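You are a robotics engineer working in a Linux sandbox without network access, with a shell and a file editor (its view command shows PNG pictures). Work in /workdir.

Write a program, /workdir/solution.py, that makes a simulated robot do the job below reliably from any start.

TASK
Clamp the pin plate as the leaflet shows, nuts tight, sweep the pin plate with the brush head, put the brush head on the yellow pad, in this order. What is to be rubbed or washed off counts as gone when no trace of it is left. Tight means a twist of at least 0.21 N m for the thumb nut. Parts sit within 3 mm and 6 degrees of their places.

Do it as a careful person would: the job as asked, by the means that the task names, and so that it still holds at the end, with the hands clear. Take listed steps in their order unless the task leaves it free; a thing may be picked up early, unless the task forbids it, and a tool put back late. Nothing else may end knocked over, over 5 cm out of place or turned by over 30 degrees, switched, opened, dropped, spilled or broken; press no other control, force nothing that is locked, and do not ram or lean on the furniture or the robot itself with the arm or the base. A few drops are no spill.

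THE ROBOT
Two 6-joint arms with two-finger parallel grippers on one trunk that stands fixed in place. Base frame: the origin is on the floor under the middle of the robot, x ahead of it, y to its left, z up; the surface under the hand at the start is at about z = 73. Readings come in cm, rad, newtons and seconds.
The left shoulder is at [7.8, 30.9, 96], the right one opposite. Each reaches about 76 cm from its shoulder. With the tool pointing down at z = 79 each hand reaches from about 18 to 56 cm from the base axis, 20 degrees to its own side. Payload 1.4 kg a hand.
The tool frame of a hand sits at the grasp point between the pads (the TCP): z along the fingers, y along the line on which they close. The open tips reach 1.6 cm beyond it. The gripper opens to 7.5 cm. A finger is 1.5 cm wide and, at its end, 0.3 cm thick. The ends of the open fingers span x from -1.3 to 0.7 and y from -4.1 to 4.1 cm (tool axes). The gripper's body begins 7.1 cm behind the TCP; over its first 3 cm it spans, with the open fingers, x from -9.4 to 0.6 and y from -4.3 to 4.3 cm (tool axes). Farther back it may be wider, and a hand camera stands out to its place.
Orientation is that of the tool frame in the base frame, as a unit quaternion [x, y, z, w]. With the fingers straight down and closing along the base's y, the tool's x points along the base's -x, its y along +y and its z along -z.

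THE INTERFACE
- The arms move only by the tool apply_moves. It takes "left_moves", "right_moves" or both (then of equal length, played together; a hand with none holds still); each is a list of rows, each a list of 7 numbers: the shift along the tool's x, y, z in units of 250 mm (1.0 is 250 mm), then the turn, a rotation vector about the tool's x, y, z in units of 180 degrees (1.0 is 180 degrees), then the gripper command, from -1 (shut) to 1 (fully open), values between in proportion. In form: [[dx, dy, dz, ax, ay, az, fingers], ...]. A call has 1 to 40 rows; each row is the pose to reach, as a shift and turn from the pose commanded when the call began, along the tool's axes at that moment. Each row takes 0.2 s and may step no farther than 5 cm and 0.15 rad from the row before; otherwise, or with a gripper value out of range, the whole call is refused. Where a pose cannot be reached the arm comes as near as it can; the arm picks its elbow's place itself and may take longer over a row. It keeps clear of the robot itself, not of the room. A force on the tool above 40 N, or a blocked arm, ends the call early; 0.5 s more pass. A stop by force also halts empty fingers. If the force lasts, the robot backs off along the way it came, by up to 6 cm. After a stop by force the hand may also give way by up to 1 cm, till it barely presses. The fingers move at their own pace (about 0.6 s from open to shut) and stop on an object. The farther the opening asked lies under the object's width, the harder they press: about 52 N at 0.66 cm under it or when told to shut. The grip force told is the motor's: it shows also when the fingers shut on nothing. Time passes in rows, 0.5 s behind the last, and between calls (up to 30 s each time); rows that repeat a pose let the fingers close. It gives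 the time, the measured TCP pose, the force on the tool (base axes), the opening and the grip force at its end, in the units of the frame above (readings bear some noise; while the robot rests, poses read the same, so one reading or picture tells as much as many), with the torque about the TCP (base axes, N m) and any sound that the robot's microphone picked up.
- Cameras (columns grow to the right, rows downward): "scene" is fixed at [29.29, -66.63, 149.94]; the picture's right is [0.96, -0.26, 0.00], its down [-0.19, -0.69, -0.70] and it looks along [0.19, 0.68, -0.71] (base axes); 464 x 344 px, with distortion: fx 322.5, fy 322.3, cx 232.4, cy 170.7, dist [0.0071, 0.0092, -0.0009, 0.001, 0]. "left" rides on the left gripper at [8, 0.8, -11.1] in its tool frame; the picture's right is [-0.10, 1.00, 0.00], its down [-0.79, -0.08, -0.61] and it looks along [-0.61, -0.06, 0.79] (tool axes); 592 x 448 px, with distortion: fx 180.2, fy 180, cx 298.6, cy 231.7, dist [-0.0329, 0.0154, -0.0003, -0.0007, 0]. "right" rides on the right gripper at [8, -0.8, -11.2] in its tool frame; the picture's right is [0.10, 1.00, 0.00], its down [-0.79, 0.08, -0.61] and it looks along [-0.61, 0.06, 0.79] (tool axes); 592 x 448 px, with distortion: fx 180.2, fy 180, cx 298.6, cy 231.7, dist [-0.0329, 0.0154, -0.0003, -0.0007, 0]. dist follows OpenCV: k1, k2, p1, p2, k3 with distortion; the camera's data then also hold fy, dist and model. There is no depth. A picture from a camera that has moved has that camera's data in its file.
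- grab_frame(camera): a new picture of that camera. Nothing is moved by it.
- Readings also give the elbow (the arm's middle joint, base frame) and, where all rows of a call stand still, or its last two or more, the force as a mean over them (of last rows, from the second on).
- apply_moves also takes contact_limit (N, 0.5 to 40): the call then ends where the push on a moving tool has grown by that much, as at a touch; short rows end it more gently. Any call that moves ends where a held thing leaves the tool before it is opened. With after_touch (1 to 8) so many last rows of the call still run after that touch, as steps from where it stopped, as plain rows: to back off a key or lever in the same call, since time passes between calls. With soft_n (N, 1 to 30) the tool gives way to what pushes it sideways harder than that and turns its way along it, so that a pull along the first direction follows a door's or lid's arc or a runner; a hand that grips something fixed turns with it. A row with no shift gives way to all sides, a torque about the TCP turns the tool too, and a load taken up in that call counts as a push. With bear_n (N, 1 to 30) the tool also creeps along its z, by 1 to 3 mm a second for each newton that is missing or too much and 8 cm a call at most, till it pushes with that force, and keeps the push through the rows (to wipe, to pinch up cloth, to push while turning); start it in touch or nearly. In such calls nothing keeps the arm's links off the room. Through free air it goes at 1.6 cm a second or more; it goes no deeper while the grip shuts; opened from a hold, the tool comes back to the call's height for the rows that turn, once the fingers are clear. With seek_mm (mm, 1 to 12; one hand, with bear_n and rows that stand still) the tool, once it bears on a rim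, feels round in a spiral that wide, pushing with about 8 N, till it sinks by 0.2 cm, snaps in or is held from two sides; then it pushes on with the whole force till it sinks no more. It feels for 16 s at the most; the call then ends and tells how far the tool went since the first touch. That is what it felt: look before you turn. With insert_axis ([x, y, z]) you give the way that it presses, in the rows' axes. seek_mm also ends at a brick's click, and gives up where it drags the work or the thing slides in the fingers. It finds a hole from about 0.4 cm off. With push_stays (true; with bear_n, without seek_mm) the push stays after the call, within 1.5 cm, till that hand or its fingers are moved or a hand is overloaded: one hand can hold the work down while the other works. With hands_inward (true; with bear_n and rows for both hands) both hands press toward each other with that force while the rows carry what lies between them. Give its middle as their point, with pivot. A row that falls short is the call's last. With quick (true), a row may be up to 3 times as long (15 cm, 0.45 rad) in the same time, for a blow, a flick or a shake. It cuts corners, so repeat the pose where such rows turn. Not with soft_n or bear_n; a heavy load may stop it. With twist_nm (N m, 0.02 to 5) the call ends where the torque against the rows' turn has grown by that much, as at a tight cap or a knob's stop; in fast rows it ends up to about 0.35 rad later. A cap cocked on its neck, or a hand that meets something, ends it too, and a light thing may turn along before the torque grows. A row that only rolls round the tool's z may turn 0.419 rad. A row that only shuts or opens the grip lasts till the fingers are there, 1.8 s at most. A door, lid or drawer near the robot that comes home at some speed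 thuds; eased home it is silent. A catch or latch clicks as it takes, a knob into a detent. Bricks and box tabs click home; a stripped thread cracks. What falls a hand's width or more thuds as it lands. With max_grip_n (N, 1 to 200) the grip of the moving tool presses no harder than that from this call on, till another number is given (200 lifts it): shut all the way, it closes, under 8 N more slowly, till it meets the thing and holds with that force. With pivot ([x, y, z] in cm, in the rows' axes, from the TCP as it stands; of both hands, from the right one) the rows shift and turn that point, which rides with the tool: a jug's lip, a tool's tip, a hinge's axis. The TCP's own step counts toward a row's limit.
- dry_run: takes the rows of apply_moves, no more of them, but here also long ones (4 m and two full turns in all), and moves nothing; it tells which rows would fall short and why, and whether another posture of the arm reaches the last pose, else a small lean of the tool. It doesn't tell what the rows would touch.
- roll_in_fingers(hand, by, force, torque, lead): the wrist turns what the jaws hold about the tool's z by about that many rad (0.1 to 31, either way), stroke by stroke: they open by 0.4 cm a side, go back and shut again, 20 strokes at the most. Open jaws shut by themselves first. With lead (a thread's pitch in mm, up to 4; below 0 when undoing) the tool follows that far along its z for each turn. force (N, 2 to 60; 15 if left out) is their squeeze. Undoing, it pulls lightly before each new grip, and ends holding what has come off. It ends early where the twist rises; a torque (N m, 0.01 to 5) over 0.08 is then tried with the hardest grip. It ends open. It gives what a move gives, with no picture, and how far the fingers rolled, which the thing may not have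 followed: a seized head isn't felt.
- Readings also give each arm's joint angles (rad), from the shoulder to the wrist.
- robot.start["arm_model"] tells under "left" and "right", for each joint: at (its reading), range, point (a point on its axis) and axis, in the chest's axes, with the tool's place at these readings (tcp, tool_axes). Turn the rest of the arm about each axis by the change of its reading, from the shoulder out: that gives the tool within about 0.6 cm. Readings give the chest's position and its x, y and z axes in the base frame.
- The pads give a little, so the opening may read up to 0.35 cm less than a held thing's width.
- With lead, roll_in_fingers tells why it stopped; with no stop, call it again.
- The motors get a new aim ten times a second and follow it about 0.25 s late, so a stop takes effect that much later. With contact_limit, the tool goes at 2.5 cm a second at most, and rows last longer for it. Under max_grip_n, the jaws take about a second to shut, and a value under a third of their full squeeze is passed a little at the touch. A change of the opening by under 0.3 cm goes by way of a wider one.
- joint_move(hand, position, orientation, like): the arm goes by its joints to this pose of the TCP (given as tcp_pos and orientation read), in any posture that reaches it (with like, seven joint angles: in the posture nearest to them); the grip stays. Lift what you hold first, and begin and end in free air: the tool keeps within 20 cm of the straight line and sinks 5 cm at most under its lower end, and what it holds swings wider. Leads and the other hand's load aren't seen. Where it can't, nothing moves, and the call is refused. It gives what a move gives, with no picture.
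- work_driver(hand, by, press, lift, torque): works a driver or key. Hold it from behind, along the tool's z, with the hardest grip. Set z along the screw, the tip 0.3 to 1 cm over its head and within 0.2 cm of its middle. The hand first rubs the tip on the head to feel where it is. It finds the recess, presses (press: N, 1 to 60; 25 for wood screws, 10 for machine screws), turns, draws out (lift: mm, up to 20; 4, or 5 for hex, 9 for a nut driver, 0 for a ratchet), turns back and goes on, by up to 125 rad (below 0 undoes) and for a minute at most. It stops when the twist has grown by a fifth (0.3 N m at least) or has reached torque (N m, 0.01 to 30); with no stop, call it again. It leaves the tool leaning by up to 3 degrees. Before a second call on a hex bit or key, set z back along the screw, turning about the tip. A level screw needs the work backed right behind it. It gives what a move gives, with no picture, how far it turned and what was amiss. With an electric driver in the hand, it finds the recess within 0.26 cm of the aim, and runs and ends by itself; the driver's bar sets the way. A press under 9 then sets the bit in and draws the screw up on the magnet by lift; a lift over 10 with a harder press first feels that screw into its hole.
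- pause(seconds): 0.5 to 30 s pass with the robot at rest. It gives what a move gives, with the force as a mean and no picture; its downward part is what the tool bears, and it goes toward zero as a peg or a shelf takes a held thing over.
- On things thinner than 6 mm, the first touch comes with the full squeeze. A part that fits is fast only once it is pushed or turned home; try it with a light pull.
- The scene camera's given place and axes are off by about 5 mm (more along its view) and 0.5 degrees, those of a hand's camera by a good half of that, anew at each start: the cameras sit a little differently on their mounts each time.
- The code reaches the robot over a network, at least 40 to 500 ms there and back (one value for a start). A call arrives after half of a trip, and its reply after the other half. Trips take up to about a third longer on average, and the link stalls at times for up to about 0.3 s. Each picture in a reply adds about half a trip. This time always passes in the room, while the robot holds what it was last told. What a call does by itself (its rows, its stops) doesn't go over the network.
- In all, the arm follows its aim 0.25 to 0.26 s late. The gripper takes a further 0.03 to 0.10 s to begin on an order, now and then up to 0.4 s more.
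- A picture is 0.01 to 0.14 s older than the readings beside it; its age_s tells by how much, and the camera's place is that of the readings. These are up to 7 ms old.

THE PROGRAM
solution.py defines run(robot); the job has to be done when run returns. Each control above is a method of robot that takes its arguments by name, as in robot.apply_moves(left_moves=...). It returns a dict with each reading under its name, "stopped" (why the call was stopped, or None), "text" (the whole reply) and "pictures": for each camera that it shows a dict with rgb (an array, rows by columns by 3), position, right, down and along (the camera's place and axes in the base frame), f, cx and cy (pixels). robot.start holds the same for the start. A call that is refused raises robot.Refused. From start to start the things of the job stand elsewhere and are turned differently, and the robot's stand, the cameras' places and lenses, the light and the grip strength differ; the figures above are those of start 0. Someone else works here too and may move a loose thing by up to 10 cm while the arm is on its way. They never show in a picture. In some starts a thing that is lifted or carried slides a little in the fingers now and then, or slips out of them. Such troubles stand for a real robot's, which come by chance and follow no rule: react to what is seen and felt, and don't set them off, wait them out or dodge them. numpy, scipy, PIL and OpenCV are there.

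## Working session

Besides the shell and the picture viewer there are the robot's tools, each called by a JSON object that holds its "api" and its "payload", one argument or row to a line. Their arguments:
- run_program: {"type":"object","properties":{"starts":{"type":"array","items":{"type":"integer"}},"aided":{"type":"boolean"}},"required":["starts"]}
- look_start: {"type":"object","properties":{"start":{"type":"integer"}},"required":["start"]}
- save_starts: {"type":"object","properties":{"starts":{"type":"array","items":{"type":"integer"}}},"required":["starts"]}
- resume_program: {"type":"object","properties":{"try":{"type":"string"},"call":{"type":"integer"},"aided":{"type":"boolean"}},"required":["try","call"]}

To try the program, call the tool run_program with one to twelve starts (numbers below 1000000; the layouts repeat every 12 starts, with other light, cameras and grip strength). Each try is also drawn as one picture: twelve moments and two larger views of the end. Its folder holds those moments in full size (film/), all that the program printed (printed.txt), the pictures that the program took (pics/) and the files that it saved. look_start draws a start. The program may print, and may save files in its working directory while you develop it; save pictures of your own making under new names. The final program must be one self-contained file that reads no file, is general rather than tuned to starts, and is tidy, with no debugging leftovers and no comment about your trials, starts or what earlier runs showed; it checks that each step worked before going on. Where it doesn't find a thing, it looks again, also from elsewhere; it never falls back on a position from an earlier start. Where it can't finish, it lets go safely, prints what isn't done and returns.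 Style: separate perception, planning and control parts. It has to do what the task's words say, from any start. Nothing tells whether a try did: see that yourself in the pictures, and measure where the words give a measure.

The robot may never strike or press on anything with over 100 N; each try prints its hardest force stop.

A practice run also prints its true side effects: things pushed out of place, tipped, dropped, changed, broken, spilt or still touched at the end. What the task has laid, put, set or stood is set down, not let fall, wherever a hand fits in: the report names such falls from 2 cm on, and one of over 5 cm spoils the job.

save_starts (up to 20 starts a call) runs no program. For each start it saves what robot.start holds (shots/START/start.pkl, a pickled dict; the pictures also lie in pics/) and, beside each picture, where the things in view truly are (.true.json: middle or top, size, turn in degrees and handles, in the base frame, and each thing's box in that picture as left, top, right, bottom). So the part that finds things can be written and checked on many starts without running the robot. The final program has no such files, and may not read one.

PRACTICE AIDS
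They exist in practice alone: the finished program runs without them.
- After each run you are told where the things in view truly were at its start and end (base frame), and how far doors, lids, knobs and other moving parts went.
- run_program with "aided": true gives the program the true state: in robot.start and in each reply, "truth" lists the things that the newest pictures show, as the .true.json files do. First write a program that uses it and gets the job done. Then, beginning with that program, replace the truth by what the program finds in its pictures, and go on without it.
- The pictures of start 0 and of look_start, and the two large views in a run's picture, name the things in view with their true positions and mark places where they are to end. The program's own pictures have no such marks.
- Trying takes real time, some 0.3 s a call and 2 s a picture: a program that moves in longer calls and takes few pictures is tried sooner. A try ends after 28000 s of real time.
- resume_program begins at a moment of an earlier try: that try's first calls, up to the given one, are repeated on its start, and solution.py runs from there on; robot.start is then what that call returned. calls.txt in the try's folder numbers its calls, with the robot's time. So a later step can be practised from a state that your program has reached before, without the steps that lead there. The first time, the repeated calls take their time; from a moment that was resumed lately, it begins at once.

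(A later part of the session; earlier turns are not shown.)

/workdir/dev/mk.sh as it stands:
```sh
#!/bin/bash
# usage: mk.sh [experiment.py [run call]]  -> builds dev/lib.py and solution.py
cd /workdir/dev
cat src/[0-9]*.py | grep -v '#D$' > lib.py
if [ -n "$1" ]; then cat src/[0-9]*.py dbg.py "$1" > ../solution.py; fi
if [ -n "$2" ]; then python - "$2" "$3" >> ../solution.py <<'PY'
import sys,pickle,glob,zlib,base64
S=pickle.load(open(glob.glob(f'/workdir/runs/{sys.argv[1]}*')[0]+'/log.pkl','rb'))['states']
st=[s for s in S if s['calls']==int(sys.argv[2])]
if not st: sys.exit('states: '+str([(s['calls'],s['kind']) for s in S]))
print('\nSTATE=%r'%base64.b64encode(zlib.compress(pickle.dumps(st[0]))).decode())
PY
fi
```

```bash
cd /workdir/dev; sed -n 271,520p src/80_job.py; cat dbg.py
```

```text
                raise Setback(f"the {part.kind.name} is not in its place")
        part.fitted, goal.part = True, part

    def set_down(self, arm):
        """Empties a hand onto a free place of the mat, or else onto what is below it."""
        arm.wait()
        self.check_grip(arm)
        self.withdraw(arm)
        part = arm.held
        part.pose = arm.held_pose
        for pose in self.planner.unloading(arm.model, part, arm.hold)[:1]:
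            self.carry_over(arm, pose)
        self.check_hold(arm)
        for push in (5, 10, 15):
            drop = self.scene.relief(part).gap(arm.held_pose, part.kind.rim)
            if drop > 0.3:
                arm.move(shift(z=-drop - 0.6) @ arm.tool, stride=0.3, contact_limit=push)
        note("!set down", part.kind.name, pose=arm.held_pose, kind=part.kind)  #D
        self.let_go(arm, arm.held_pose)
        self.seek(arm, [part])

    def shove(self, arm, shove):
        part, before = shove.part, shove.part.pose
        self.travel(arm, clear_above(shove.tools[0], arm.points(0.0), self.scene.relief()), 0.0)
        if self.scene.refit(part, [self.look(arm)]) or part.confirmed:
            tools = shift(*(part.pose - before)[:2, 3]) @ shove.tools
            arm.settle(shift(z=1.5) @ tools[0], PINCH, 0.12)
            arm.move(*tools, stride=0.4, contact_limit=10)
            note("!shoved", arm.reply["stopped"], step=step_between(tools[-1], arm.tool))  #D
            part.pose = shove.end
            self.withdraw(arm)
        self.seek(arm, [part])


# --------------------------------------------------------------------------------------
# Control: turning the nuts, and sweeping.
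# --------------------------------------------------------------------------------------

NUT_OPENING = 4.8
TIGHT_TWIST = 0.29
SWEEP_PRESS = 0.6


def draw_tight(arm, start, centre):
    """Turns a gripped nut on in small steps. Tells whether it has taken the full twist beyond the idle one."""
    twists, idle = [], np.median(arm.idle_twists)
    for angle in np.arange(0.05, 1.8, 0.05):
        arm.move(turned_about(centre, angle) @ start)
        twists.append(arm.twist - idle)
        twist = np.median(twists[-3:])
        if len(twists) > 2 and twist > TIGHT_TWIST:
            note("!tight", np.round(twists, 2), f"idle {idle:.2f}")  #D
            return True
        if angle > 0.5 and twist < 0.08:
            break
    note("!not tight", np.round(twists, 2), f"idle {idle:.2f}")  #D
    return False


def tighten(hands, nut):
    """Runs a nut down its thread stroke by stroke, and draws it tight."""
    seat = on_stud(NUT, nut.pose[:2, 3], NUT_LEVEL)
    arm, stroke = max(((arm, turning_stroke(arm.model, seat.pose[:3, 3])) for arm in hands.arms), key=lambda way: len(way[1]))
    stroke = shift(z=-THREAD_PITCH * ROLL_STEP * np.arange(len(stroke)) / (2 * np.pi)) @ stroke
    hands.travel(arm, shift(z=3) @ stroke[0], NUT_OPENING)
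    seated = np.allclose(nut.pose, seat.pose)
    note("== TIGHTEN", arm.side, len(stroke))  #D
    for _ in range(4 + int(1.5 * THREAD_LENGTH / np.ptp(stroke[:, 2, 3]))):
        height = height_on_stud(seat, hands.look(arm))
        note("!h%.2f" % height, pose=shift(z=height) @ seat.pose, kind=NUT)  #D
        tools = shift(z=0.0 if seated else height) @ stroke
        arm.settle(tools[0], PINCH, 0.25)
        arm.shut(GRIP_FORCE if seated else 18)
        gripped, tight = abs(arm.opening - NUT.width) < 0.5, False
        if gripped and seated:
            seated = tight = draw_tight(arm, tools[0], seat.pose[:3, 3])
        elif gripped:
            free = arm.move(*tools, twist_nm=0.12)
            note("turned", free, arm.twist, arm.opening)  #D
            if free and height > 0.15:
                arm.idle_twists.append(arm.twist)
            seated = not free or height == 0
        arm.open(NUT_OPENING)
        if tight or not gripped:
            break
        done = np.argmin([length(step_between(tool, arm.tool)[3:]) for tool in tools])
        arm.move(*(shift(z=np.linspace(0, 1, done + 1)) @ tools[done::-1]))
        arm.drop_lag()
    hands.withdraw(arm)
    if not tight or height > 0.35:
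        raise Setback("a thumb nut does not come tight")
    nut.pose = seat.pose


def sweep(hands, arm, pose):
    """Brushes the plate from end to end, round by round, till the dust is gone and its look no longer changes."""
    def over(y, z):
        return arm.holding_at(shift(y=y, z=z) @ pose)

    def inspect():
        hands.carry_over(arm, aside)
        view = hands.look(arm)
        view.covered |= view.mask(arm.held.solid, 6)
        seen = plate_shades(view)
        note("!inspect %.2f %.2f" % (np.isfinite(seen).mean(), unevenness(seen)))  #D
        if np.isfinite(seen).mean() < 0.6:
            raise Setback("the brush head hides the pin plate")
        return seen

    aside = inspecting_pose(arm.model, hands.lenses[arm], arm.hold, pose)
    lags = {-1: np.zeros(3), 1: np.zeros(3)}
    shades = [inspect()]
    for _ in range(7):
        hands.carry_over(arm, pose)
        hands.check_hold(arm)
        arm.settle(over(0, 0.8), PINCH, 0.25)
        arm.move(over(0, -SWEEP_PRESS), stride=0.2)
        for end in (-1, 1, -1, 1, -1, 1, -1):
            aim = shift(y=end * SWEEP_REACH, z=-SWEEP_PRESS) @ pose
            if not arm.move(arm.holding_at(shift(*-lags[end]) @ aim)):
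                raise Setback("the brush head was stopped")
            note("   pass", arm.held_pose[:3, 3], arm.reply[arm.side + "_force"])  #D
            lags[end] = np.clip(lags[end] + 0.7 * (arm.held_pose - aim)[:3, 3] * (1, 1, 0), -1.5, 1.5)
        hands.look(arm); note("   brush", pose=arm.held_pose, kind=BRUSH)  #D
        arm.move(over(0, 3))
        arm.drop_lag()
        shades.append(inspect())
        note("!dust %.2f change %.2f" % (unevenness(shades[-1]), unevenness(shades[-2] - shades[-1])))  #D
        clean = unevenness(shades[-1]) < 0.3 or unevenness(shades[0] - shades[-1]) > 0.3
        if len(shades) > 3 and clean and unevenness(shades[-2] - shades[-1]) < 0.08:
            return
    raise Setback("the dust does not come off the pin plate")


# --------------------------------------------------------------------------------------
# Control: the job, step by step.
# --------------------------------------------------------------------------------------

class Job:
    def __init__(self, robot):
        self.hands = Hands(robot)
        self.scene, self.planner = self.hands.scene, self.hands.planner
        self.leaflet, self.pad, self.swept = leaflet_steps(), pad_goals(), False

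    def steps(self):
        """What is to be done, in order, each with a try at it that tells whether it is done."""
        fitting = [(f"fit the {goals[0].kind.name}" + "s" * (len(goals) > 1), functools.partial(self.fit, goals))
                   for goals in self.leaflet]
        return fitting + [("tighten the thumb nuts", self.tighten_nuts), ("sweep the pin plate", self.sweep_plate),
                          ("put the brush head on the pad", functools.partial(self.fit, self.pad)),
                          ("take the hands away", self.stand_clear)]

    def persist(self, attempt, tries=20):
        """Repeats a try, each time with empty hands, till it tells that it is done. Tells whether it did."""
        for _ in range(tries):
            try:
                for arm in self.hands.arms:
                    if arm.held:
                        self.hands.set_down(arm)
                checkpoint(self)  #D
                if attempt():
                    return True
            except (Setback, ValueError, IndexError, cv2.error) as setback:
                print(f"Setback: {setback}.")
                note("SETBACK", setback if isinstance(setback, Setback) else "CRASH " + traceback.format_exc())  #D
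        return False

    def take_stock(self, goals):
        """Looks for the parts that are missing, and counts those as fitted that turn out to be in their places."""
        kind, scene = goals[0].kind, self.scene
        if scene.missing() and not (self.hands.searched and any(part.kind is kind for part in scene.loose())):
            self.hands.survey()
        for goal in goals:
            if goal.felt and not goal.part and kind in scene.missing():
                part, arm = Part(kind, goal.pose), self.hands.arms[int(goal.pose[1, 3] < 0)]
                part.merit = 0  #D
                scene.parts += [part] * scene.shown(part, self.hands.look_around(arm, goal.pose[:3, 3]), faintly=True)
            for part in scene.loose():
                if part.kind is kind and not goal.part and not goal.sway and goal.takes(part.pose):
                    note("!claimed", kind.name, pose=part.pose, kind=kind)  #D
                    part.fitted, goal.part = True, part

    def fetch(self, goals):
        """Does the next thing toward some goals. Returns the move if a hand now holds a part for one of them."""
        kind = goals[0].kind
        parts = [part for part in self.scene.loose() if part.kind is kind]
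        action = self.planner.next_action(parts, goals)
        describe(action)  #D
        if action is None:
            self.scene.forget(parts)
            raise Setback(f"no {kind.name} was found that a hand can take")
        arm = self.hands.arms[action.arm]
        if isinstance(action, Shove):
            return self.hands.shove(arm, action)
        self.hands.pick(arm, action)
        return action if action.goal else self.hands.put(arm, action)

    def fit(self, goals):
        """Works toward having every part of a kind at one of the goals. Tells whether all are."""
        if not self.scene.complete(goals[0].kind):
            self.take_stock(goals)
        if not self.scene.complete(goals[0].kind):
            move = self.fetch([goal for goal in goals if not goal.part])
            if move:
                self.hands.put(self.hands.arms[move.arm], move)
        return self.scene.complete(goals[0].kind)

    def tighten_nuts(self):
        first_nut, second_nut = (goal.part for goal in self.leaflet[-1])
        for nut in (first_nut, second_nut, first_nut):
            tighten(self.hands, nut)
        return True

    def sweep_plate(self):
        """Sweeps the plate, and takes the brush head on toward the pad while it is in the hand."""
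        if not self.swept:
            self.take_stock([sweeping_goal()])
            move = self.fetch([sweeping_goal()])
            if move:
                arm = self.hands.arms[move.arm]
                sweep(self.hands, arm, move.end)
                self.swept = True
                move = self.planner.onward(move, self.pad)
                describe(move)  #D
                if move:
                    self.hands.put(arm, move)
        return self.swept

    def stand_clear(self):
        for arm in self.hands.arms:
            self.hands.park(arm)
        return True


def run(robot):
    job = Job(robot)
    steps = job.steps()
    while steps and job.persist(steps[0][1]):
        steps.pop(0)
    if steps:
        job.persist(job.stand_clear, tries=4)
        print("Not done: " + "; ".join(name for name, _ in steps[:-1] or steps) + ".")
    else:
        print("Done: the plate is clamped and swept, and the brush head is on the pad.")


import pickle, time, traceback, base64, zlib, copy
np.set_printoptions(precision=2,suppress=True,linewidth=200)
LOG=[];CTX={'calls':0,'truth':None,'time':0,'t0':time.time(),'states':[]}
D=np.radians;NOTES=open('notes.txt','w')
KN={k.name:k for k in KINDS}
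def TP(x,y,z,heading=0,lean=0): return shift(x,y,z)@tool_turn(D(heading),D(lean))
class Counting:
    def __init__(s,robot): s.r=robot;s.start=robot.start;s.Refused=robot.Refused;CTX['truth']=robot.start.get('truth')
    def __getattr__(s,n):
        f=getattr(s.r,n)
        def g(**kw):
            CTX['calls']+=1;r=f(**kw)
            if r.get('truth') and n=='grab_frame':
                names={t['name'] for t in r['truth']};CTX['truth']=r['truth']+([t for t in CTX['truth'] or [] if t['name'] not in names and CTX.get('last')==CTX['calls']-1]);CTX['last']=CTX['calls']
            CTX['time']=r.get('time',CTX['time'])
            if r.get('stopped') and 'contact_limit' not in kw and 'twist_nm' not in kw: note('      stopped:',r['stopped'],r.get('left_opening'),r.get('right_opening'))
            for l in r['text'].split('\n'):
                if 'sound' in l or 'heard' in l: note('      sound:',l[:100])
            return r
        return g
def true_place(kind,near):
    c=[(place(inverse(CTX['BT']),t['centre']),t['tilt']) for t in CTX['truth'] or [] if t['name']==kind.name]
    return min(c,key=lambda e:length(e[0]-near),default=None)
def note(*a,step=None,miss=None,pose=None,kind=None,quiet=False):
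    s=' '.join(map(str,a))
    if miss is not None: s+=f' {miss.round(1)}'
    if step is not None: s+=f' mm {(step[:3]*10).round(1)} deg {np.degrees(step[3:]).round(1)}'
    if pose is not None:
        if LOG: LOG[-1].setdefault('pieces',[]).append((s,kind.solid(pose)))
        t=true_place(kind,pose[:3,3]);s+=f' at {pose[:3,3].round(1)} tilt {np.degrees(np.arccos(pose[2,2].clip(-1,1))):.0f}'
        if t is not None and length(t[0]-pose[:3,3])<4:
            s+=f' | err mm {((pose[:3,3]-t[0])*10).round(1)} true tilt {t[1]}';quiet=quiet and length(t[0]-pose[:3,3])<.2
    if not quiet: NOTES.write(f"{CTX['calls']:4d} p{len(LOG)-1:<3d} {s}\n");NOTES.flush()
def keep(arm,view,pic,other=()):
    pic=dict(pic);pic['rgb']=cv2.imencode('.png',np.asarray(pic['rgb']))[1]
    LOG.append(dict(pose=view.pose,tool=view.tool,side=arm.side,opening=arm.opening,pic=pic,share=view.share,surprise=view.surprise,reading=arm.reading,truth=CTX['truth'],hold=arm.hold,held=arm.held and arm.held.kind.name,calls=CTX['calls'],other=other,back=[(p.kind.name,p.pose) for p in view.backdrop]))
    if not view.placed: note('   low share',round(view.share,2),joints_for(arm.side,arm.reading))
def desc(T): return f'lean{np.degrees(np.arccos(-T[2,2])):3.0f} hd{np.degrees(np.arctan2(-T[0,1],T[1,1])):5.0f} pit{np.degrees(np.arcsin(-T[2,0])):4.0f} jaw{np.degrees(np.arcsin(T[2,1])):4.0f}'
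def describe(m):
    h=f"== t={CTX['time']:.0f} real={time.time()-CTX['t0']:.0f}"
    if m is None:
        note(h,'NO PLAN');CTX['noplan']=CTX.get('noplan',0)+1
        if CTX['noplan']>2: raise KeyboardInterrupt
    elif isinstance(m,Shove): note(h,'SHOVE',SIDES[m.arm],m.part.kind.name,m.part.pose[:3,3],m.end[:3,3],desc(m.tools[0]))
    else: note(h,f'{m.part.kind.name} {SIDES[m.arm]} {m.cost:.1f}',m.part.pose[:3,3].round(1),desc(m.start@m.grip),'->',m.end[:3,3].round(1),desc(m.end@m.grip),'' if m.goal else 'STOP')
def checkpoint(job):
    H=job.hands;CTX['job']=job
    st=dict(calls=CTX['calls'],pics=len(LOG),BT=CTX['BT'],furn=job.scene.furnishings,parts=[(p.kind.name,p.pose,p.fitted) for p in job.scene.parts],lenses=[(v.size,v.focal,v.centre,v.lens,v.covered) for v in H.lenses.values()],
      arms=[dict(model=copy.deepcopy(a.model.__dict__),command=a.command,grip=a.grip,parked=a.parked) for a in H.arms],swept=job.swept,kind='')
    CTX['states'].append(st)
    if time.time()-CTX['t0']>CTX.get('limit',5400): raise KeyboardInterrupt
def dump(): pickle.dump(dict(log=LOG,states=CTX['states'],shifts=CTX.get('shifts')),open('log.pkl','wb'))
PlainJob=Job;plain_run=run
def Job(robot):
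    robot=Counting(robot)
    if 'STATE' not in globals():
        B=first_bench_pose(robot.start);CTX['BT']=shift(47.3,2.0+5*round((B[1,3]-2)/5),73)
        return PlainJob(robot)
    st=pickle.loads(zlib.decompress(base64.b64decode(STATE)));CTX['BT']=st['BT'];CTX['calls']=st['calls']
    r=robot.r.pause(seconds=.5);CTX['calls']+=1;robot.start=r
    H=Hands.__new__(Hands);H.arms=[Arm(robot,h,st['BT']) for h in SIDES];H.scene=Scene();H.first_views=[];H.surveys=1;H.searched=True
    H.scene.furnishings=st['furn'];H.scene.parts=[Part(KN[n],T,f) for n,T,f in st['parts']]
    for p in H.scene.parts: p.merit=1
    for a,s in zip(H.arms,st['arms']):
        a.model.__dict__.update(s['model']);a.command=s['command'];a.grip=s['grip'];a.parked=s['parked']
    H.planner=Planner(H.scene,[a.model for a in H.arms]);H.lenses={}
    for a,l in zip(H.arms,st['lenses']):
        v=H.lenses[a]=View.__new__(View);v.size,v.focal,v.centre,v.lens,v.covered=l;v.image=np.zeros(v.covered.shape+(3,),'f4')
    plain=globals()['Hands'];globals()['Hands']=lambda robot:H;job=PlainJob(robot);globals()['Hands']=plain;job.swept=st.get('swept',False)
    for g in sum(job.leaflet,[]): g.part=next((p for p in job.scene.parts if p.fitted and p.kind is g.kind and length((p.pose-g.pose)[:2,3])<.5),None)
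    if 'prepare' in globals(): prepare(job)
    return job
def run(robot):
    try: plain_run(robot);note('== END t=%.0f real=%.0f'%(CTX['time'],time.time()-CTX['t0']))
    except (Exception,KeyboardInterrupt): print(traceback.format_exc()[-300:]);note('!CRASH',traceback.format_exc())
    finally: dump()
```

```bash
cd /workdir/dev; cp -r src src_bak10; ./mk.sh e0.py; awk 'length>120' lib.py | wc -l; awk 'length>130' lib.py | wc -l; python -m pyflakes lib.py 2>&1 | head; python -c "import black" 2>&1; free -m; du -sh /workdir/runs; df -h /workdir | tail -1
```

```text
52
15
python3.13: No module named pyflakes
Traceback (most recent call last):
  File "<string>", line 1, in <module>
    import black
ModuleNotFoundError: No module named 'black'
               total        used        free      shared  buff/cache   available
Mem:            3984         340        3444          13         447        3643
Swap:              0           0           0
5.5G	/workdir/runs
/dev/vda        252G  7.0G   75G   9% /
```

{"api": "run_program", "payload": {
  "starts": [96,97,99,101,102,103,104,106]
}}

```text
start 96: the program ran to its end; ended at 1494 s after 825 calls; force stops 0; side effects: none; picture: runs/032_start96/film.png
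truly, at the start (base frame, cm): locating pin middle [58.3, 30.7, 75.6], turned 150.0 degrees; locating pin middle [52.3, 35.0, 75.6], turned 34.0 degrees; rest button middle [27.8, 19.7, 74.2], turned -18.0 degrees; rest button middle [64.1, 13.7, 74.2], turned 35.0 degrees; stop pin middle [52.8, 44.5, 74.9], turned -1.0 degrees; stop pin middle [64.7, 2.2, 74.9], turned 43.0 degrees; pin plate middle [56.5, -24.8, 74.7], turned -90.0 degrees; heel post middle [61.8, -11.2, 75.5], turned 66.0 degrees; buffer sleeve middle [49.0, -30.0, 75.1], turned -90.0 degrees; strap clamp middle [43.1, -20.4, 74.4], turned 90.0 degrees; thick washer middle [37.4, -19.0, 74.8], turned -90.0 degrees; heel post middle [66.0, -2.2, 75.5], turned 174.0 degrees; buffer sleeve middle [54.2, -37.5, 75.1], turned -123.0 degrees; strap clamp middle [66.4, -22.4, 73.6], turned 81.0 degrees; thick washer middle [37.4, -24.5, 74.8], turned -90.0 degrees; thumb nut middle [37.4, -30.0, 74.6], turned -90.0 degrees
truly, at the end (base frame, cm): stop pin middle [51.2, 4.8, 77.5], turned -54.0 degrees; stop pin middle [51.2, -0.8, 77.5], turned 55.0 degrees; pin plate middle [47.3, 2.1, 78.9], turned -90.0 degrees; heel post middle [47.3, -11.4, 78.1], turned 144.0 degrees; strap clamp middle [47.3, -8.8, 80.4], turned -90.0 degrees; buffer sleeve middle [47.4, -8.2, 78.1], turned -41.0 degrees; strap clamp middle [47.4, 12.8, 80.4], turned 90.0 degrees; thick washer middle [47.3, -8.2, 81.2], turned -135.0 degrees; thumb nut middle [47.3, -8.2, 82.3], turned -138.0 degrees; thumb nut middle [47.3, 12.2, 82.3], turned -76.0 degrees; brush head middle [56.4, 36.6, 78.3], turned -6.0 degrees; yellow pad top [56.3, 36.5, 73.8], turned -90.0 degrees; lens case middle [44.1, -54.7, 74.5], turned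 -90.0 degrees
Setback: the thick washer is not between the fingers.
Setback: the right hand was stopped on its way.
Setback: the thumb nut slipped out of the fingers.
Done: the plate is clamped and swept, and the brush head is on the pad.

start 97: the program ran to its end; ended at 2080 s after 1090 calls; force stops 0; side effects: none; picture: runs/032_start97/film.png
truly, at the start (base frame, cm): locating pin middle [55.9, 36.9, 75.6], turned -157.0 degrees; locating pin middle [59.8, 28.4, 75.6], turned -164.0 degrees; rest button middle [51.2, 38.4, 75.0], turned -34.0 degrees; rest button middle [50.0, 34.6, 75.0], turned 38.0 degrees; stop pin middle [41.2, 47.5, 73.9], turned 2.0 degrees; stop pin middle [59.6, 24.1, 75.7], turned 114.0 degrees; pin plate middle [56.5, -24.8, 74.7], turned -90.0 degrees; heel post middle [64.8, -13.2, 75.5], turned 7.0 degrees; buffer sleeve middle [64.7, -5.2, 74.3], turned -165.0 degrees; strap clamp middle [43.1, -20.4, 74.4], turned 90.0 degrees; thick washer middle [37.4, -19.0, 74.8], turned -90.0 degrees; heel post middle [49.0, -24.0, 76.4], turned -90.0 degrees; buffer sleeve middle [56.3, -41.5, 73.8], turned -177.0 degrees; strap clamp middle [66.7, -25.4, 73.6], turned 75.0 degrees; thick washer middle [37.4, -24.5, 74.8], turned -90.0 degrees; thumb nut middle [37.4, -30.0, 74.6], turned -90.0 degrees
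truly, at the end (base frame, cm): stop pin middle [51.2, -0.8, 77.5], turned -140.0 degrees; stop pin middle [51.2, 4.8, 77.5], turned 93.0 degrees; pin plate middle [47.3, 2.0, 78.9], turned -90.0 degrees; heel post middle [47.3, 15.4, 78.1], turned 103.0 degrees; strap clamp middle [47.2, -8.8, 80.4], turned -90.0 degrees; heel post middle [47.3, -11.4, 78.1], turned 0.0 degrees; buffer sleeve middle [47.4, -8.2, 78.1], turned -97.0 degrees; strap clamp middle [47.3, 12.7, 80.4], turned 90.0 degrees; thick washer middle [47.2, -8.2, 81.2], turned -77.0 degrees; thumb nut middle [47.3, 12.2, 82.3], turned 89.0 degrees; thumb nut middle [47.3, -8.2, 82.3], turned -125.0 degrees; brush head middle [56.4, 36.4, 78.3], turned -90.0 degrees; yellow pad top [56.3, 36.5, 73.8], turned -90.0 degrees; lens case middle [44.1, -54.7, 74.5], turned -90.0 degrees
Setback: the stop pin does not go into its place.
Setback: the heel post does not go into its place.
Setback: the buffer sleeve lies otherwise than it seemed.
Setback: the right hand was stopped on its way.
Setback: the thumb nut slipped out of the fingers.
Done: the plate is clamped and swept, and the brush head is on the pad.

start 99: the program ran to its end; ended at 2035 s after 949 calls; force stops 0; side effects: none; picture: runs/032_start99/film.png
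truly, at the start (base frame, cm): locating pin middle [54.0, 32.9, 75.6], turned 38.0 degrees; locating pin middle [58.5, 31.7, 75.6], turned -172.0 degrees; rest button middle [44.3, 42.4, 74.2], turned -36.0 degrees; rest button middle [66.3, 17.7, 73.7], turned -81.0 degrees; stop pin middle [50.7, 21.3, 75.7], turned -61.0 degrees; stop pin middle [57.4, 28.2, 75.7], turned -147.0 degrees; pin plate middle [56.5, -29.8, 74.7], turned -90.0 degrees; heel post middle [58.3, -14.6, 76.3], turned 126.0 degrees; buffer sleeve middle [49.0, -35.0, 75.1], turned -90.0 degrees; strap clamp middle [43.1, -25.4, 74.4], turned 90.0 degrees; thick washer middle [37.4, -24.0, 74.8], turned -90.0 degrees; heel post middle [63.5, -14.6, 75.5], turned 64.0 degrees; buffer sleeve middle [66.2, -27.2, 74.3], turned -147.0 degrees; strap clamp middle [50.0, -41.7, 74.4], turned 72.0 degrees; thick washer middle [37.4, -29.5, 74.8], turned -90.0 degrees; thumb nut middle [37.4, -35.0, 74.6], turned -90.0 degrees
truly, at the end (base frame, cm): stop pin middle [51.2, -0.2, 77.5], turned -83.0 degrees; stop pin middle [51.2, -5.8, 77.5], turned -161.0 degrees; pin plate middle [47.3, -2.9, 78.9], turned 90.0 degrees; heel post middle [47.3, -16.4, 78.1], turned -161.0 degrees; buffer sleeve middle [47.3, -13.2, 78.1], turned -8.0 degrees; strap clamp middle [47.3, 7.9, 80.4], turned 90.0 degrees; strap clamp middle [47.4, -13.8, 80.4], turned -90.0 degrees; thick washer middle [47.3, -13.2, 81.2], turned -75.0 degrees; thumb nut middle [47.3, -13.2, 82.3], turned -111.0 degrees; thumb nut middle [47.3, 7.2, 82.3], turned -75.0 degrees; brush head middle [56.4, 31.4, 78.3], turned 74.0 degrees; yellow pad top [56.3, 31.5, 73.8], turned -90.0 degrees; lens case middle [44.1, -59.7,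 74.5], turned -90.0 degrees
Setback: the left hand was stopped on its way.
Setback: the stop pin slipped out of the fingers.
Setback: the thick washer is not between the fingers.
Done: the plate is clamped and swept, and the brush head is on the pad.

start 101: the program ran to its end; ended at 1834 s after 879 calls; force stops 0; side effects: none; picture: runs/032_start101/film.png
truly, at the start (base frame, cm): locating pin middle [52.2, 29.3, 74.5], turned 93.0 degrees; locating pin middle [48.5, 20.4, 75.6], turned -111.0 degrees; rest button middle [65.0, 19.9, 74.2], turned -45.0 degrees; rest button middle [59.1, 15.7, 75.0], turned 88.0 degrees; stop pin middle [59.3, 7.0, 75.7], turned -1.0 degrees; stop pin middle [64.8, 5.4, 74.9], turned -14.0 degrees; pin plate middle [56.5, -24.8, 74.7], turned -90.0 degrees; heel post middle [49.0, -19.0, 76.4], turned -90.0 degrees; buffer sleeve middle [47.7, -32.6, 75.1], turned -132.0 degrees; strap clamp middle [43.1, -20.4, 74.4], turned 90.0 degrees; thick washer middle [37.4, -19.0, 74.8], turned -90.0 degrees; heel post middle [50.0, -29.2, 74.9], turned 177.0 degrees; buffer sleeve middle [58.3, -35.3, 75.1], turned 13.0 degrees; strap clamp middle [64.0, -34.2, 73.6], turned -93.0 degrees; thick washer middle [37.4, -24.5, 74.8], turned -90.0 degrees; thumb nut middle [37.4, -30.0, 74.6], turned -90.0 degrees
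truly, at the end (base frame, cm): stop pin middle [51.2, -0.8, 77.5], turned -40.0 degrees; stop pin middle [51.2, 4.8, 77.5], turned -30.0 degrees; pin plate middle [47.3, 2.1, 78.9], turned -90.0 degrees; heel post middle [47.3, -11.4, 78.1], turned -14.0 degrees; buffer sleeve middle [47.3, -8.2, 78.1], turned -52.0 degrees; strap clamp middle [47.3, -8.7, 80.4], turned -90.0 degrees; strap clamp middle [47.4, 12.9, 80.4], turned 90.0 degrees; thick washer middle [47.3, -8.1, 81.2], turned -30.0 degrees; thumb nut middle [47.3, 12.2, 82.3], turned -94.0 degrees; thumb nut middle [47.3, -8.2, 82.3], turned -88.0 degrees; brush head middle [56.2, 36.4, 78.3], turned 105.0 degrees; yellow pad top [56.3, 36.5, 73.8], turned -90.0 degrees; lens case middle [44.1, -54.7, 74.5], turned -90.0 degrees
Setback: the locating pin lies otherwise than it seemed.
Setback: the locating pin lies otherwise than it seemed.
Setback: the locating pin lies otherwise than it seemed.
Setback: the locating pin lies otherwise than it seemed.
Setback: something has moved.
Done: the plate is clamped and swept, and the brush head is on the pad.

start 102: the program ran to its end; ended at 1486 s after 846 calls; force stops 0; side effects: none; picture: runs/032_start102/film.png
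truly, at the start (base frame, cm): locating pin middle [45.0, 36.4, 75.6], turned 109.0 degrees; locating pin middle [55.2, 44.5, 74.8], turned -80.0 degrees; rest button middle [58.0, 34.6, 75.0], turned -71.0 degrees; rest button middle [32.6, 40.0, 74.2], turned 106.0 degrees; stop pin middle [64.5, 24.0, 74.0], turned 89.0 degrees; stop pin middle [53.2, 19.4, 75.7], turned -59.0 degrees; pin plate middle [56.5, -29.8, 74.7], turned -90.0 degrees; heel post middle [66.2, -26.1, 75.5], turned -35.0 degrees; buffer sleeve middle [65.0, -20.7, 74.3], turned -16.0 degrees; strap clamp middle [43.1, -25.4, 74.4], turned 90.0 degrees; thick washer middle [37.4, -24.0, 74.8], turned -90.0 degrees; heel post middle [59.1, -15.8, 76.3], turned 167.0 degrees; buffer sleeve middle [64.5, -15.3, 74.3], turned -78.0 degrees; strap clamp middle [50.7, -44.7, 74.4], turned 160.0 degrees; thick washer middle [37.4, -29.5, 74.8], turned -90.0 degrees; thumb nut middle [37.4, -35.0, 74.6], turned -90.0 degrees
truly, at the end (base frame, cm): stop pin middle [51.2, -5.8, 77.5], turned -18.0 degrees; stop pin middle [51.2, -0.2, 77.5], turned -68.0 degrees; pin plate middle [47.3, -3.0, 78.9], turned -90.0 degrees; heel post middle [47.3, 10.4, 78.1], turned 55.0 degrees; strap clamp middle [47.2, -13.7, 80.4], turned -90.0 degrees; heel post middle [47.3, -16.4, 78.1], turned -122.0 degrees; buffer sleeve middle [47.3, -13.1, 78.1], turned -19.0 degrees; strap clamp middle [47.4, 7.9, 80.4], turned 90.0 degrees; thick washer middle [47.3, -13.1, 81.2], turned -61.0 degrees; thumb nut middle [47.3, -13.2, 82.3], turned -82.0 degrees; thumb nut middle [47.3, 7.2, 82.3], turned 38.0 degrees; brush head middle [56.1, 31.3, 78.3], turned 75.0 degrees; yellow pad top [56.3, 31.5, 73.8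], turned -90.0 degrees; lens case middle [44.1, -59.7, 74.5], turned -90.0 degrees
Setback: the thick washer is not between the fingers.
Done: the plate is clamped and swept, and the brush head is on the pad.

start 103: the program ran to its end; ended at 1577 s after 840 calls; force stops 0; side effects: none; picture: runs/032_start103/film.png
truly, at the start (base frame, cm): locating pin middle [27.6, -3.4, 74.8], turned -57.0 degrees; locating pin middle [49.7, 37.7, 75.6], turned -53.0 degrees; rest button middle [49.6, 32.0, 75.0], turned 121.0 degrees; rest button middle [59.2, 21.8, 75.0], turned 62.0 degrees; stop pin middle [41.8, 38.6, 75.7], turned -14.0 degrees; stop pin middle [55.2, 32.6, 75.7], turned 143.0 degrees; pin plate middle [56.5, -29.8, 74.7], turned -90.0 degrees; heel post middle [66.1, -16.3, 75.5], turned -165.0 degrees; buffer sleeve middle [50.4, -31.7, 75.1], turned -113.0 degrees; strap clamp middle [43.1, -25.4, 74.4], turned 90.0 degrees; thick washer middle [37.4, -24.0, 74.8], turned -90.0 degrees; heel post middle [60.1, -6.1, 76.3], turned -129.0 degrees; buffer sleeve middle [63.0, -27.7, 74.3], turned -151.0 degrees; strap clamp middle [61.3, -16.2, 74.2], turned 90.0 degrees; thick washer middle [37.4, -29.5, 74.8], turned -90.0 degrees; thumb nut middle [37.4, -35.0, 74.6], turned -90.0 degrees
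truly, at the end (base frame, cm): locating pin middle [45.8, 2.8, 77.4], turned -76.0 degrees; stop pin middle [51.2, -0.2, 77.5], turned -56.0 degrees; stop pin middle [51.2, -5.8, 77.5], turned 102.0 degrees; pin plate middle [47.4, -3.0, 78.9], turned -90.0 degrees; heel post middle [47.3, 10.5, 78.1], turned -97.0 degrees; buffer sleeve middle [47.4, -13.2, 78.1], turned 30.0 degrees; strap clamp middle [47.3, -13.7, 80.4], turned -90.0 degrees; thick washer middle [47.4, 7.2, 81.2], turned -50.0 degrees; heel post middle [47.3, -16.4, 78.1], turned -63.0 degrees; strap clamp middle [47.4, 7.9, 80.4], turned 90.0 degrees; thick washer middle [47.3, -13.2, 81.2], turned -60.0 degrees; thumb nut middle [47.3, -13.2, 82.3], turned -97.0 degrees; thumb nut middle [47.3, 7.2, 82.3], turned -67.0 degrees; brush head middle [56.3, 31.5, 78.3], turned 0.0 degrees; yellow pad top [56.3, 31.5, 73.8], turned -90.0 degrees; lens case middle [44.1, -59.7, 74.5], turned -90.0 degrees
Done: the plate is clamped and swept, and the brush head is on the pad.

start 104: the program ran to its end; ended at 2128 s after 1199 calls; force stops 0; side effects: none; picture: runs/032_start104/film.png
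truly, at the start (base frame, cm): locating pin middle [50.4, 23.5, 75.6], turned 93.0 degrees; locating pin middle [64.1, 21.7, 74.8], turned 158.0 degrees; rest button middle [66.0, 7.8, 74.2], turned 122.0 degrees; rest button middle [56.7, 21.8, 75.0], turned 47.0 degrees; stop pin middle [58.5, 3.3, 75.7], turned 155.0 degrees; stop pin middle [46.7, 32.8, 75.7], turned -11.0 degrees; pin plate middle [56.5, -34.8, 74.7], turned -90.0 degrees; heel post middle [64.7, -9.1, 75.5], turned -46.0 degrees; buffer sleeve middle [49.0, -37.7, 75.1], turned -145.0 degrees; strap clamp middle [43.1, -30.4, 74.4], turned 90.0 degrees; thick washer middle [37.4, -29.0, 74.8], turned -90.0 degrees; heel post middle [65.2, -35.9, 75.5], turned 55.0 degrees; buffer sleeve middle [65.6, -24.9, 74.3], turned -111.0 degrees; strap clamp middle [43.1, -43.1, 74.4], turned -90.0 degrees; thick washer middle [37.4, -34.5, 74.8], turned -90.0 degrees; thumb nut middle [37.4, -40.0, 74.6], turned -90.0 degrees
truly, at the end (base frame, cm): locating pin middle [64.1, 21.7, 74.8], turned 158.0 degrees; rest button middle [45.8, -13.8, 76.8], turned 131.0 degrees; rest button middle [48.8, -2.2, 76.8], turned 11.0 degrees; stop pin middle [58.5, 3.3, 75.7], turned 155.0 degrees; stop pin middle [46.7, 32.8, 75.7], turned -11.0 degrees; pin plate middle [56.5, -34.8, 74.7], turned -90.0 degrees; heel post middle [64.7, -9.1, 75.5], turned -46.0 degrees; buffer sleeve middle [49.0, -37.7, 75.1], turned -145.0 degrees; strap clamp middle [43.1, -30.4, 74.4], turned 90.0 degrees; thick washer middle [37.4, -29.0, 74.8], turned -90.0 degrees; heel post middle [65.2, -35.9, 75.5], turned 55.0 degrees; buffer sleeve middle [65.6, -24.9, 74.3], turned -111.0 degrees; strap clamp middle [43.1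, -43.1, 74.4], turned -90.0 degrees; thick washer middle [37.4, -34.5, 74.8], turned -90.0 degrees; thumb nut middle [37.4, -40.0, 74.6], turned -90.0 degrees; thumb nut middle [55.2, -48.5, 74.6], turned 149.0 degrees
Setback: something has moved.
Setback: something has moved.
Setback: something has moved.
Setback: something has moved.
Setback: something has moved.
Setback: something has moved.
Setback: something has moved.
Setback: something has moved.
Setback: something has moved.
Setback: something has moved.
Setback: something has moved.
Setback: something has moved.
Setback: something has moved.
Setback: something has moved.
Setback: something has moved.
Not done: fit the locating pins; fit the stop pins; fit the heel posts; fit the buffer sleeves; fit the pin plate; fit the strap clamps; fit the thick washers; fit the thumb nuts; tighten the thumb nuts; sweep the pin plate; put the brush head on the pad.

start 106: the program ran to its end; ended at 1708 s after 829 calls; force stops 0; side effects: none; picture: runs/032_start106/film.png
truly, at the start (base frame, cm): locating pin middle [54.5, 24.5, 75.6], turned -85.0 degrees; locating pin middle [50.3, 30.7, 75.6], turned 149.0 degrees; rest button middle [62.6, 26.0, 74.2], turned 120.0 degrees; rest button middle [51.3, 42.0, 75.0], turned 167.0 degrees; stop pin middle [44.6, 42.4, 75.7], turned -132.0 degrees; stop pin middle [52.8, 35.1, 75.7], turned 123.0 degrees; pin plate middle [56.5, -24.8, 74.7], turned -90.0 degrees; heel post middle [61.7, -0.7, 75.5], turned 88.0 degrees; buffer sleeve middle [48.1, -33.0, 75.1], turned -24.0 degrees; strap clamp middle [43.1, -20.4, 74.4], turned 90.0 degrees; thick washer middle [37.4, -19.0, 74.8], turned -90.0 degrees; heel post middle [48.7,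 -29.0, 74.9], turned -3.0 degrees; buffer sleeve middle [60.1, -36.2, 75.1], turned 126.0 degrees; strap clamp middle [43.1, -33.1, 74.4], turned -90.0 degrees; thick washer middle [37.4, -24.5, 74.8], turned -90.0 degrees; thumb nut middle [37.4, -30.0, 74.6], turned -90.0 degrees
truly, at the end (base frame, cm): stop pin middle [51.2, 4.8, 77.5], turned 172.0 degrees; stop pin middle [51.2, -0.8, 77.5], turned 83.0 degrees; pin plate middle [47.3, 2.0, 78.9], turned -90.0 degrees; heel post middle [47.3, -11.4, 78.1], turned 93.0 degrees; buffer sleeve middle [47.3, -8.2, 78.1], turned 56.0 degrees; strap clamp middle [47.4, 12.8, 80.4], turned 90.0 degrees; thick washer middle [47.3, -8.1, 81.2], turned -76.0 degrees; heel post middle [47.3, 15.4, 78.1], turned 129.0 degrees; buffer sleeve middle [47.4, 12.3, 78.1], turned -160.0 degrees; strap clamp middle [47.2, -8.7, 80.4], turned -90.0 degrees; thick washer middle [47.3, 12.3, 81.2], turned -55.0 degrees; thumb nut middle [47.3, -8.2, 82.3], turned -96.0 degrees; thumb nut middle [47.3, 12.2, 82.3], turned -168.0 degrees; brush head middle [56.1, 36.5, 78.3], turned 1.0 degrees; yellow pad top [56.3, 36.5, 73.8], turned -90.0 degrees; lens case middle [44.1, -54.7, 74.5], turned -90.0 degrees
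Setback: something has moved.
Done: the plate is clamped and swept, and the brush head is on the pad.
```

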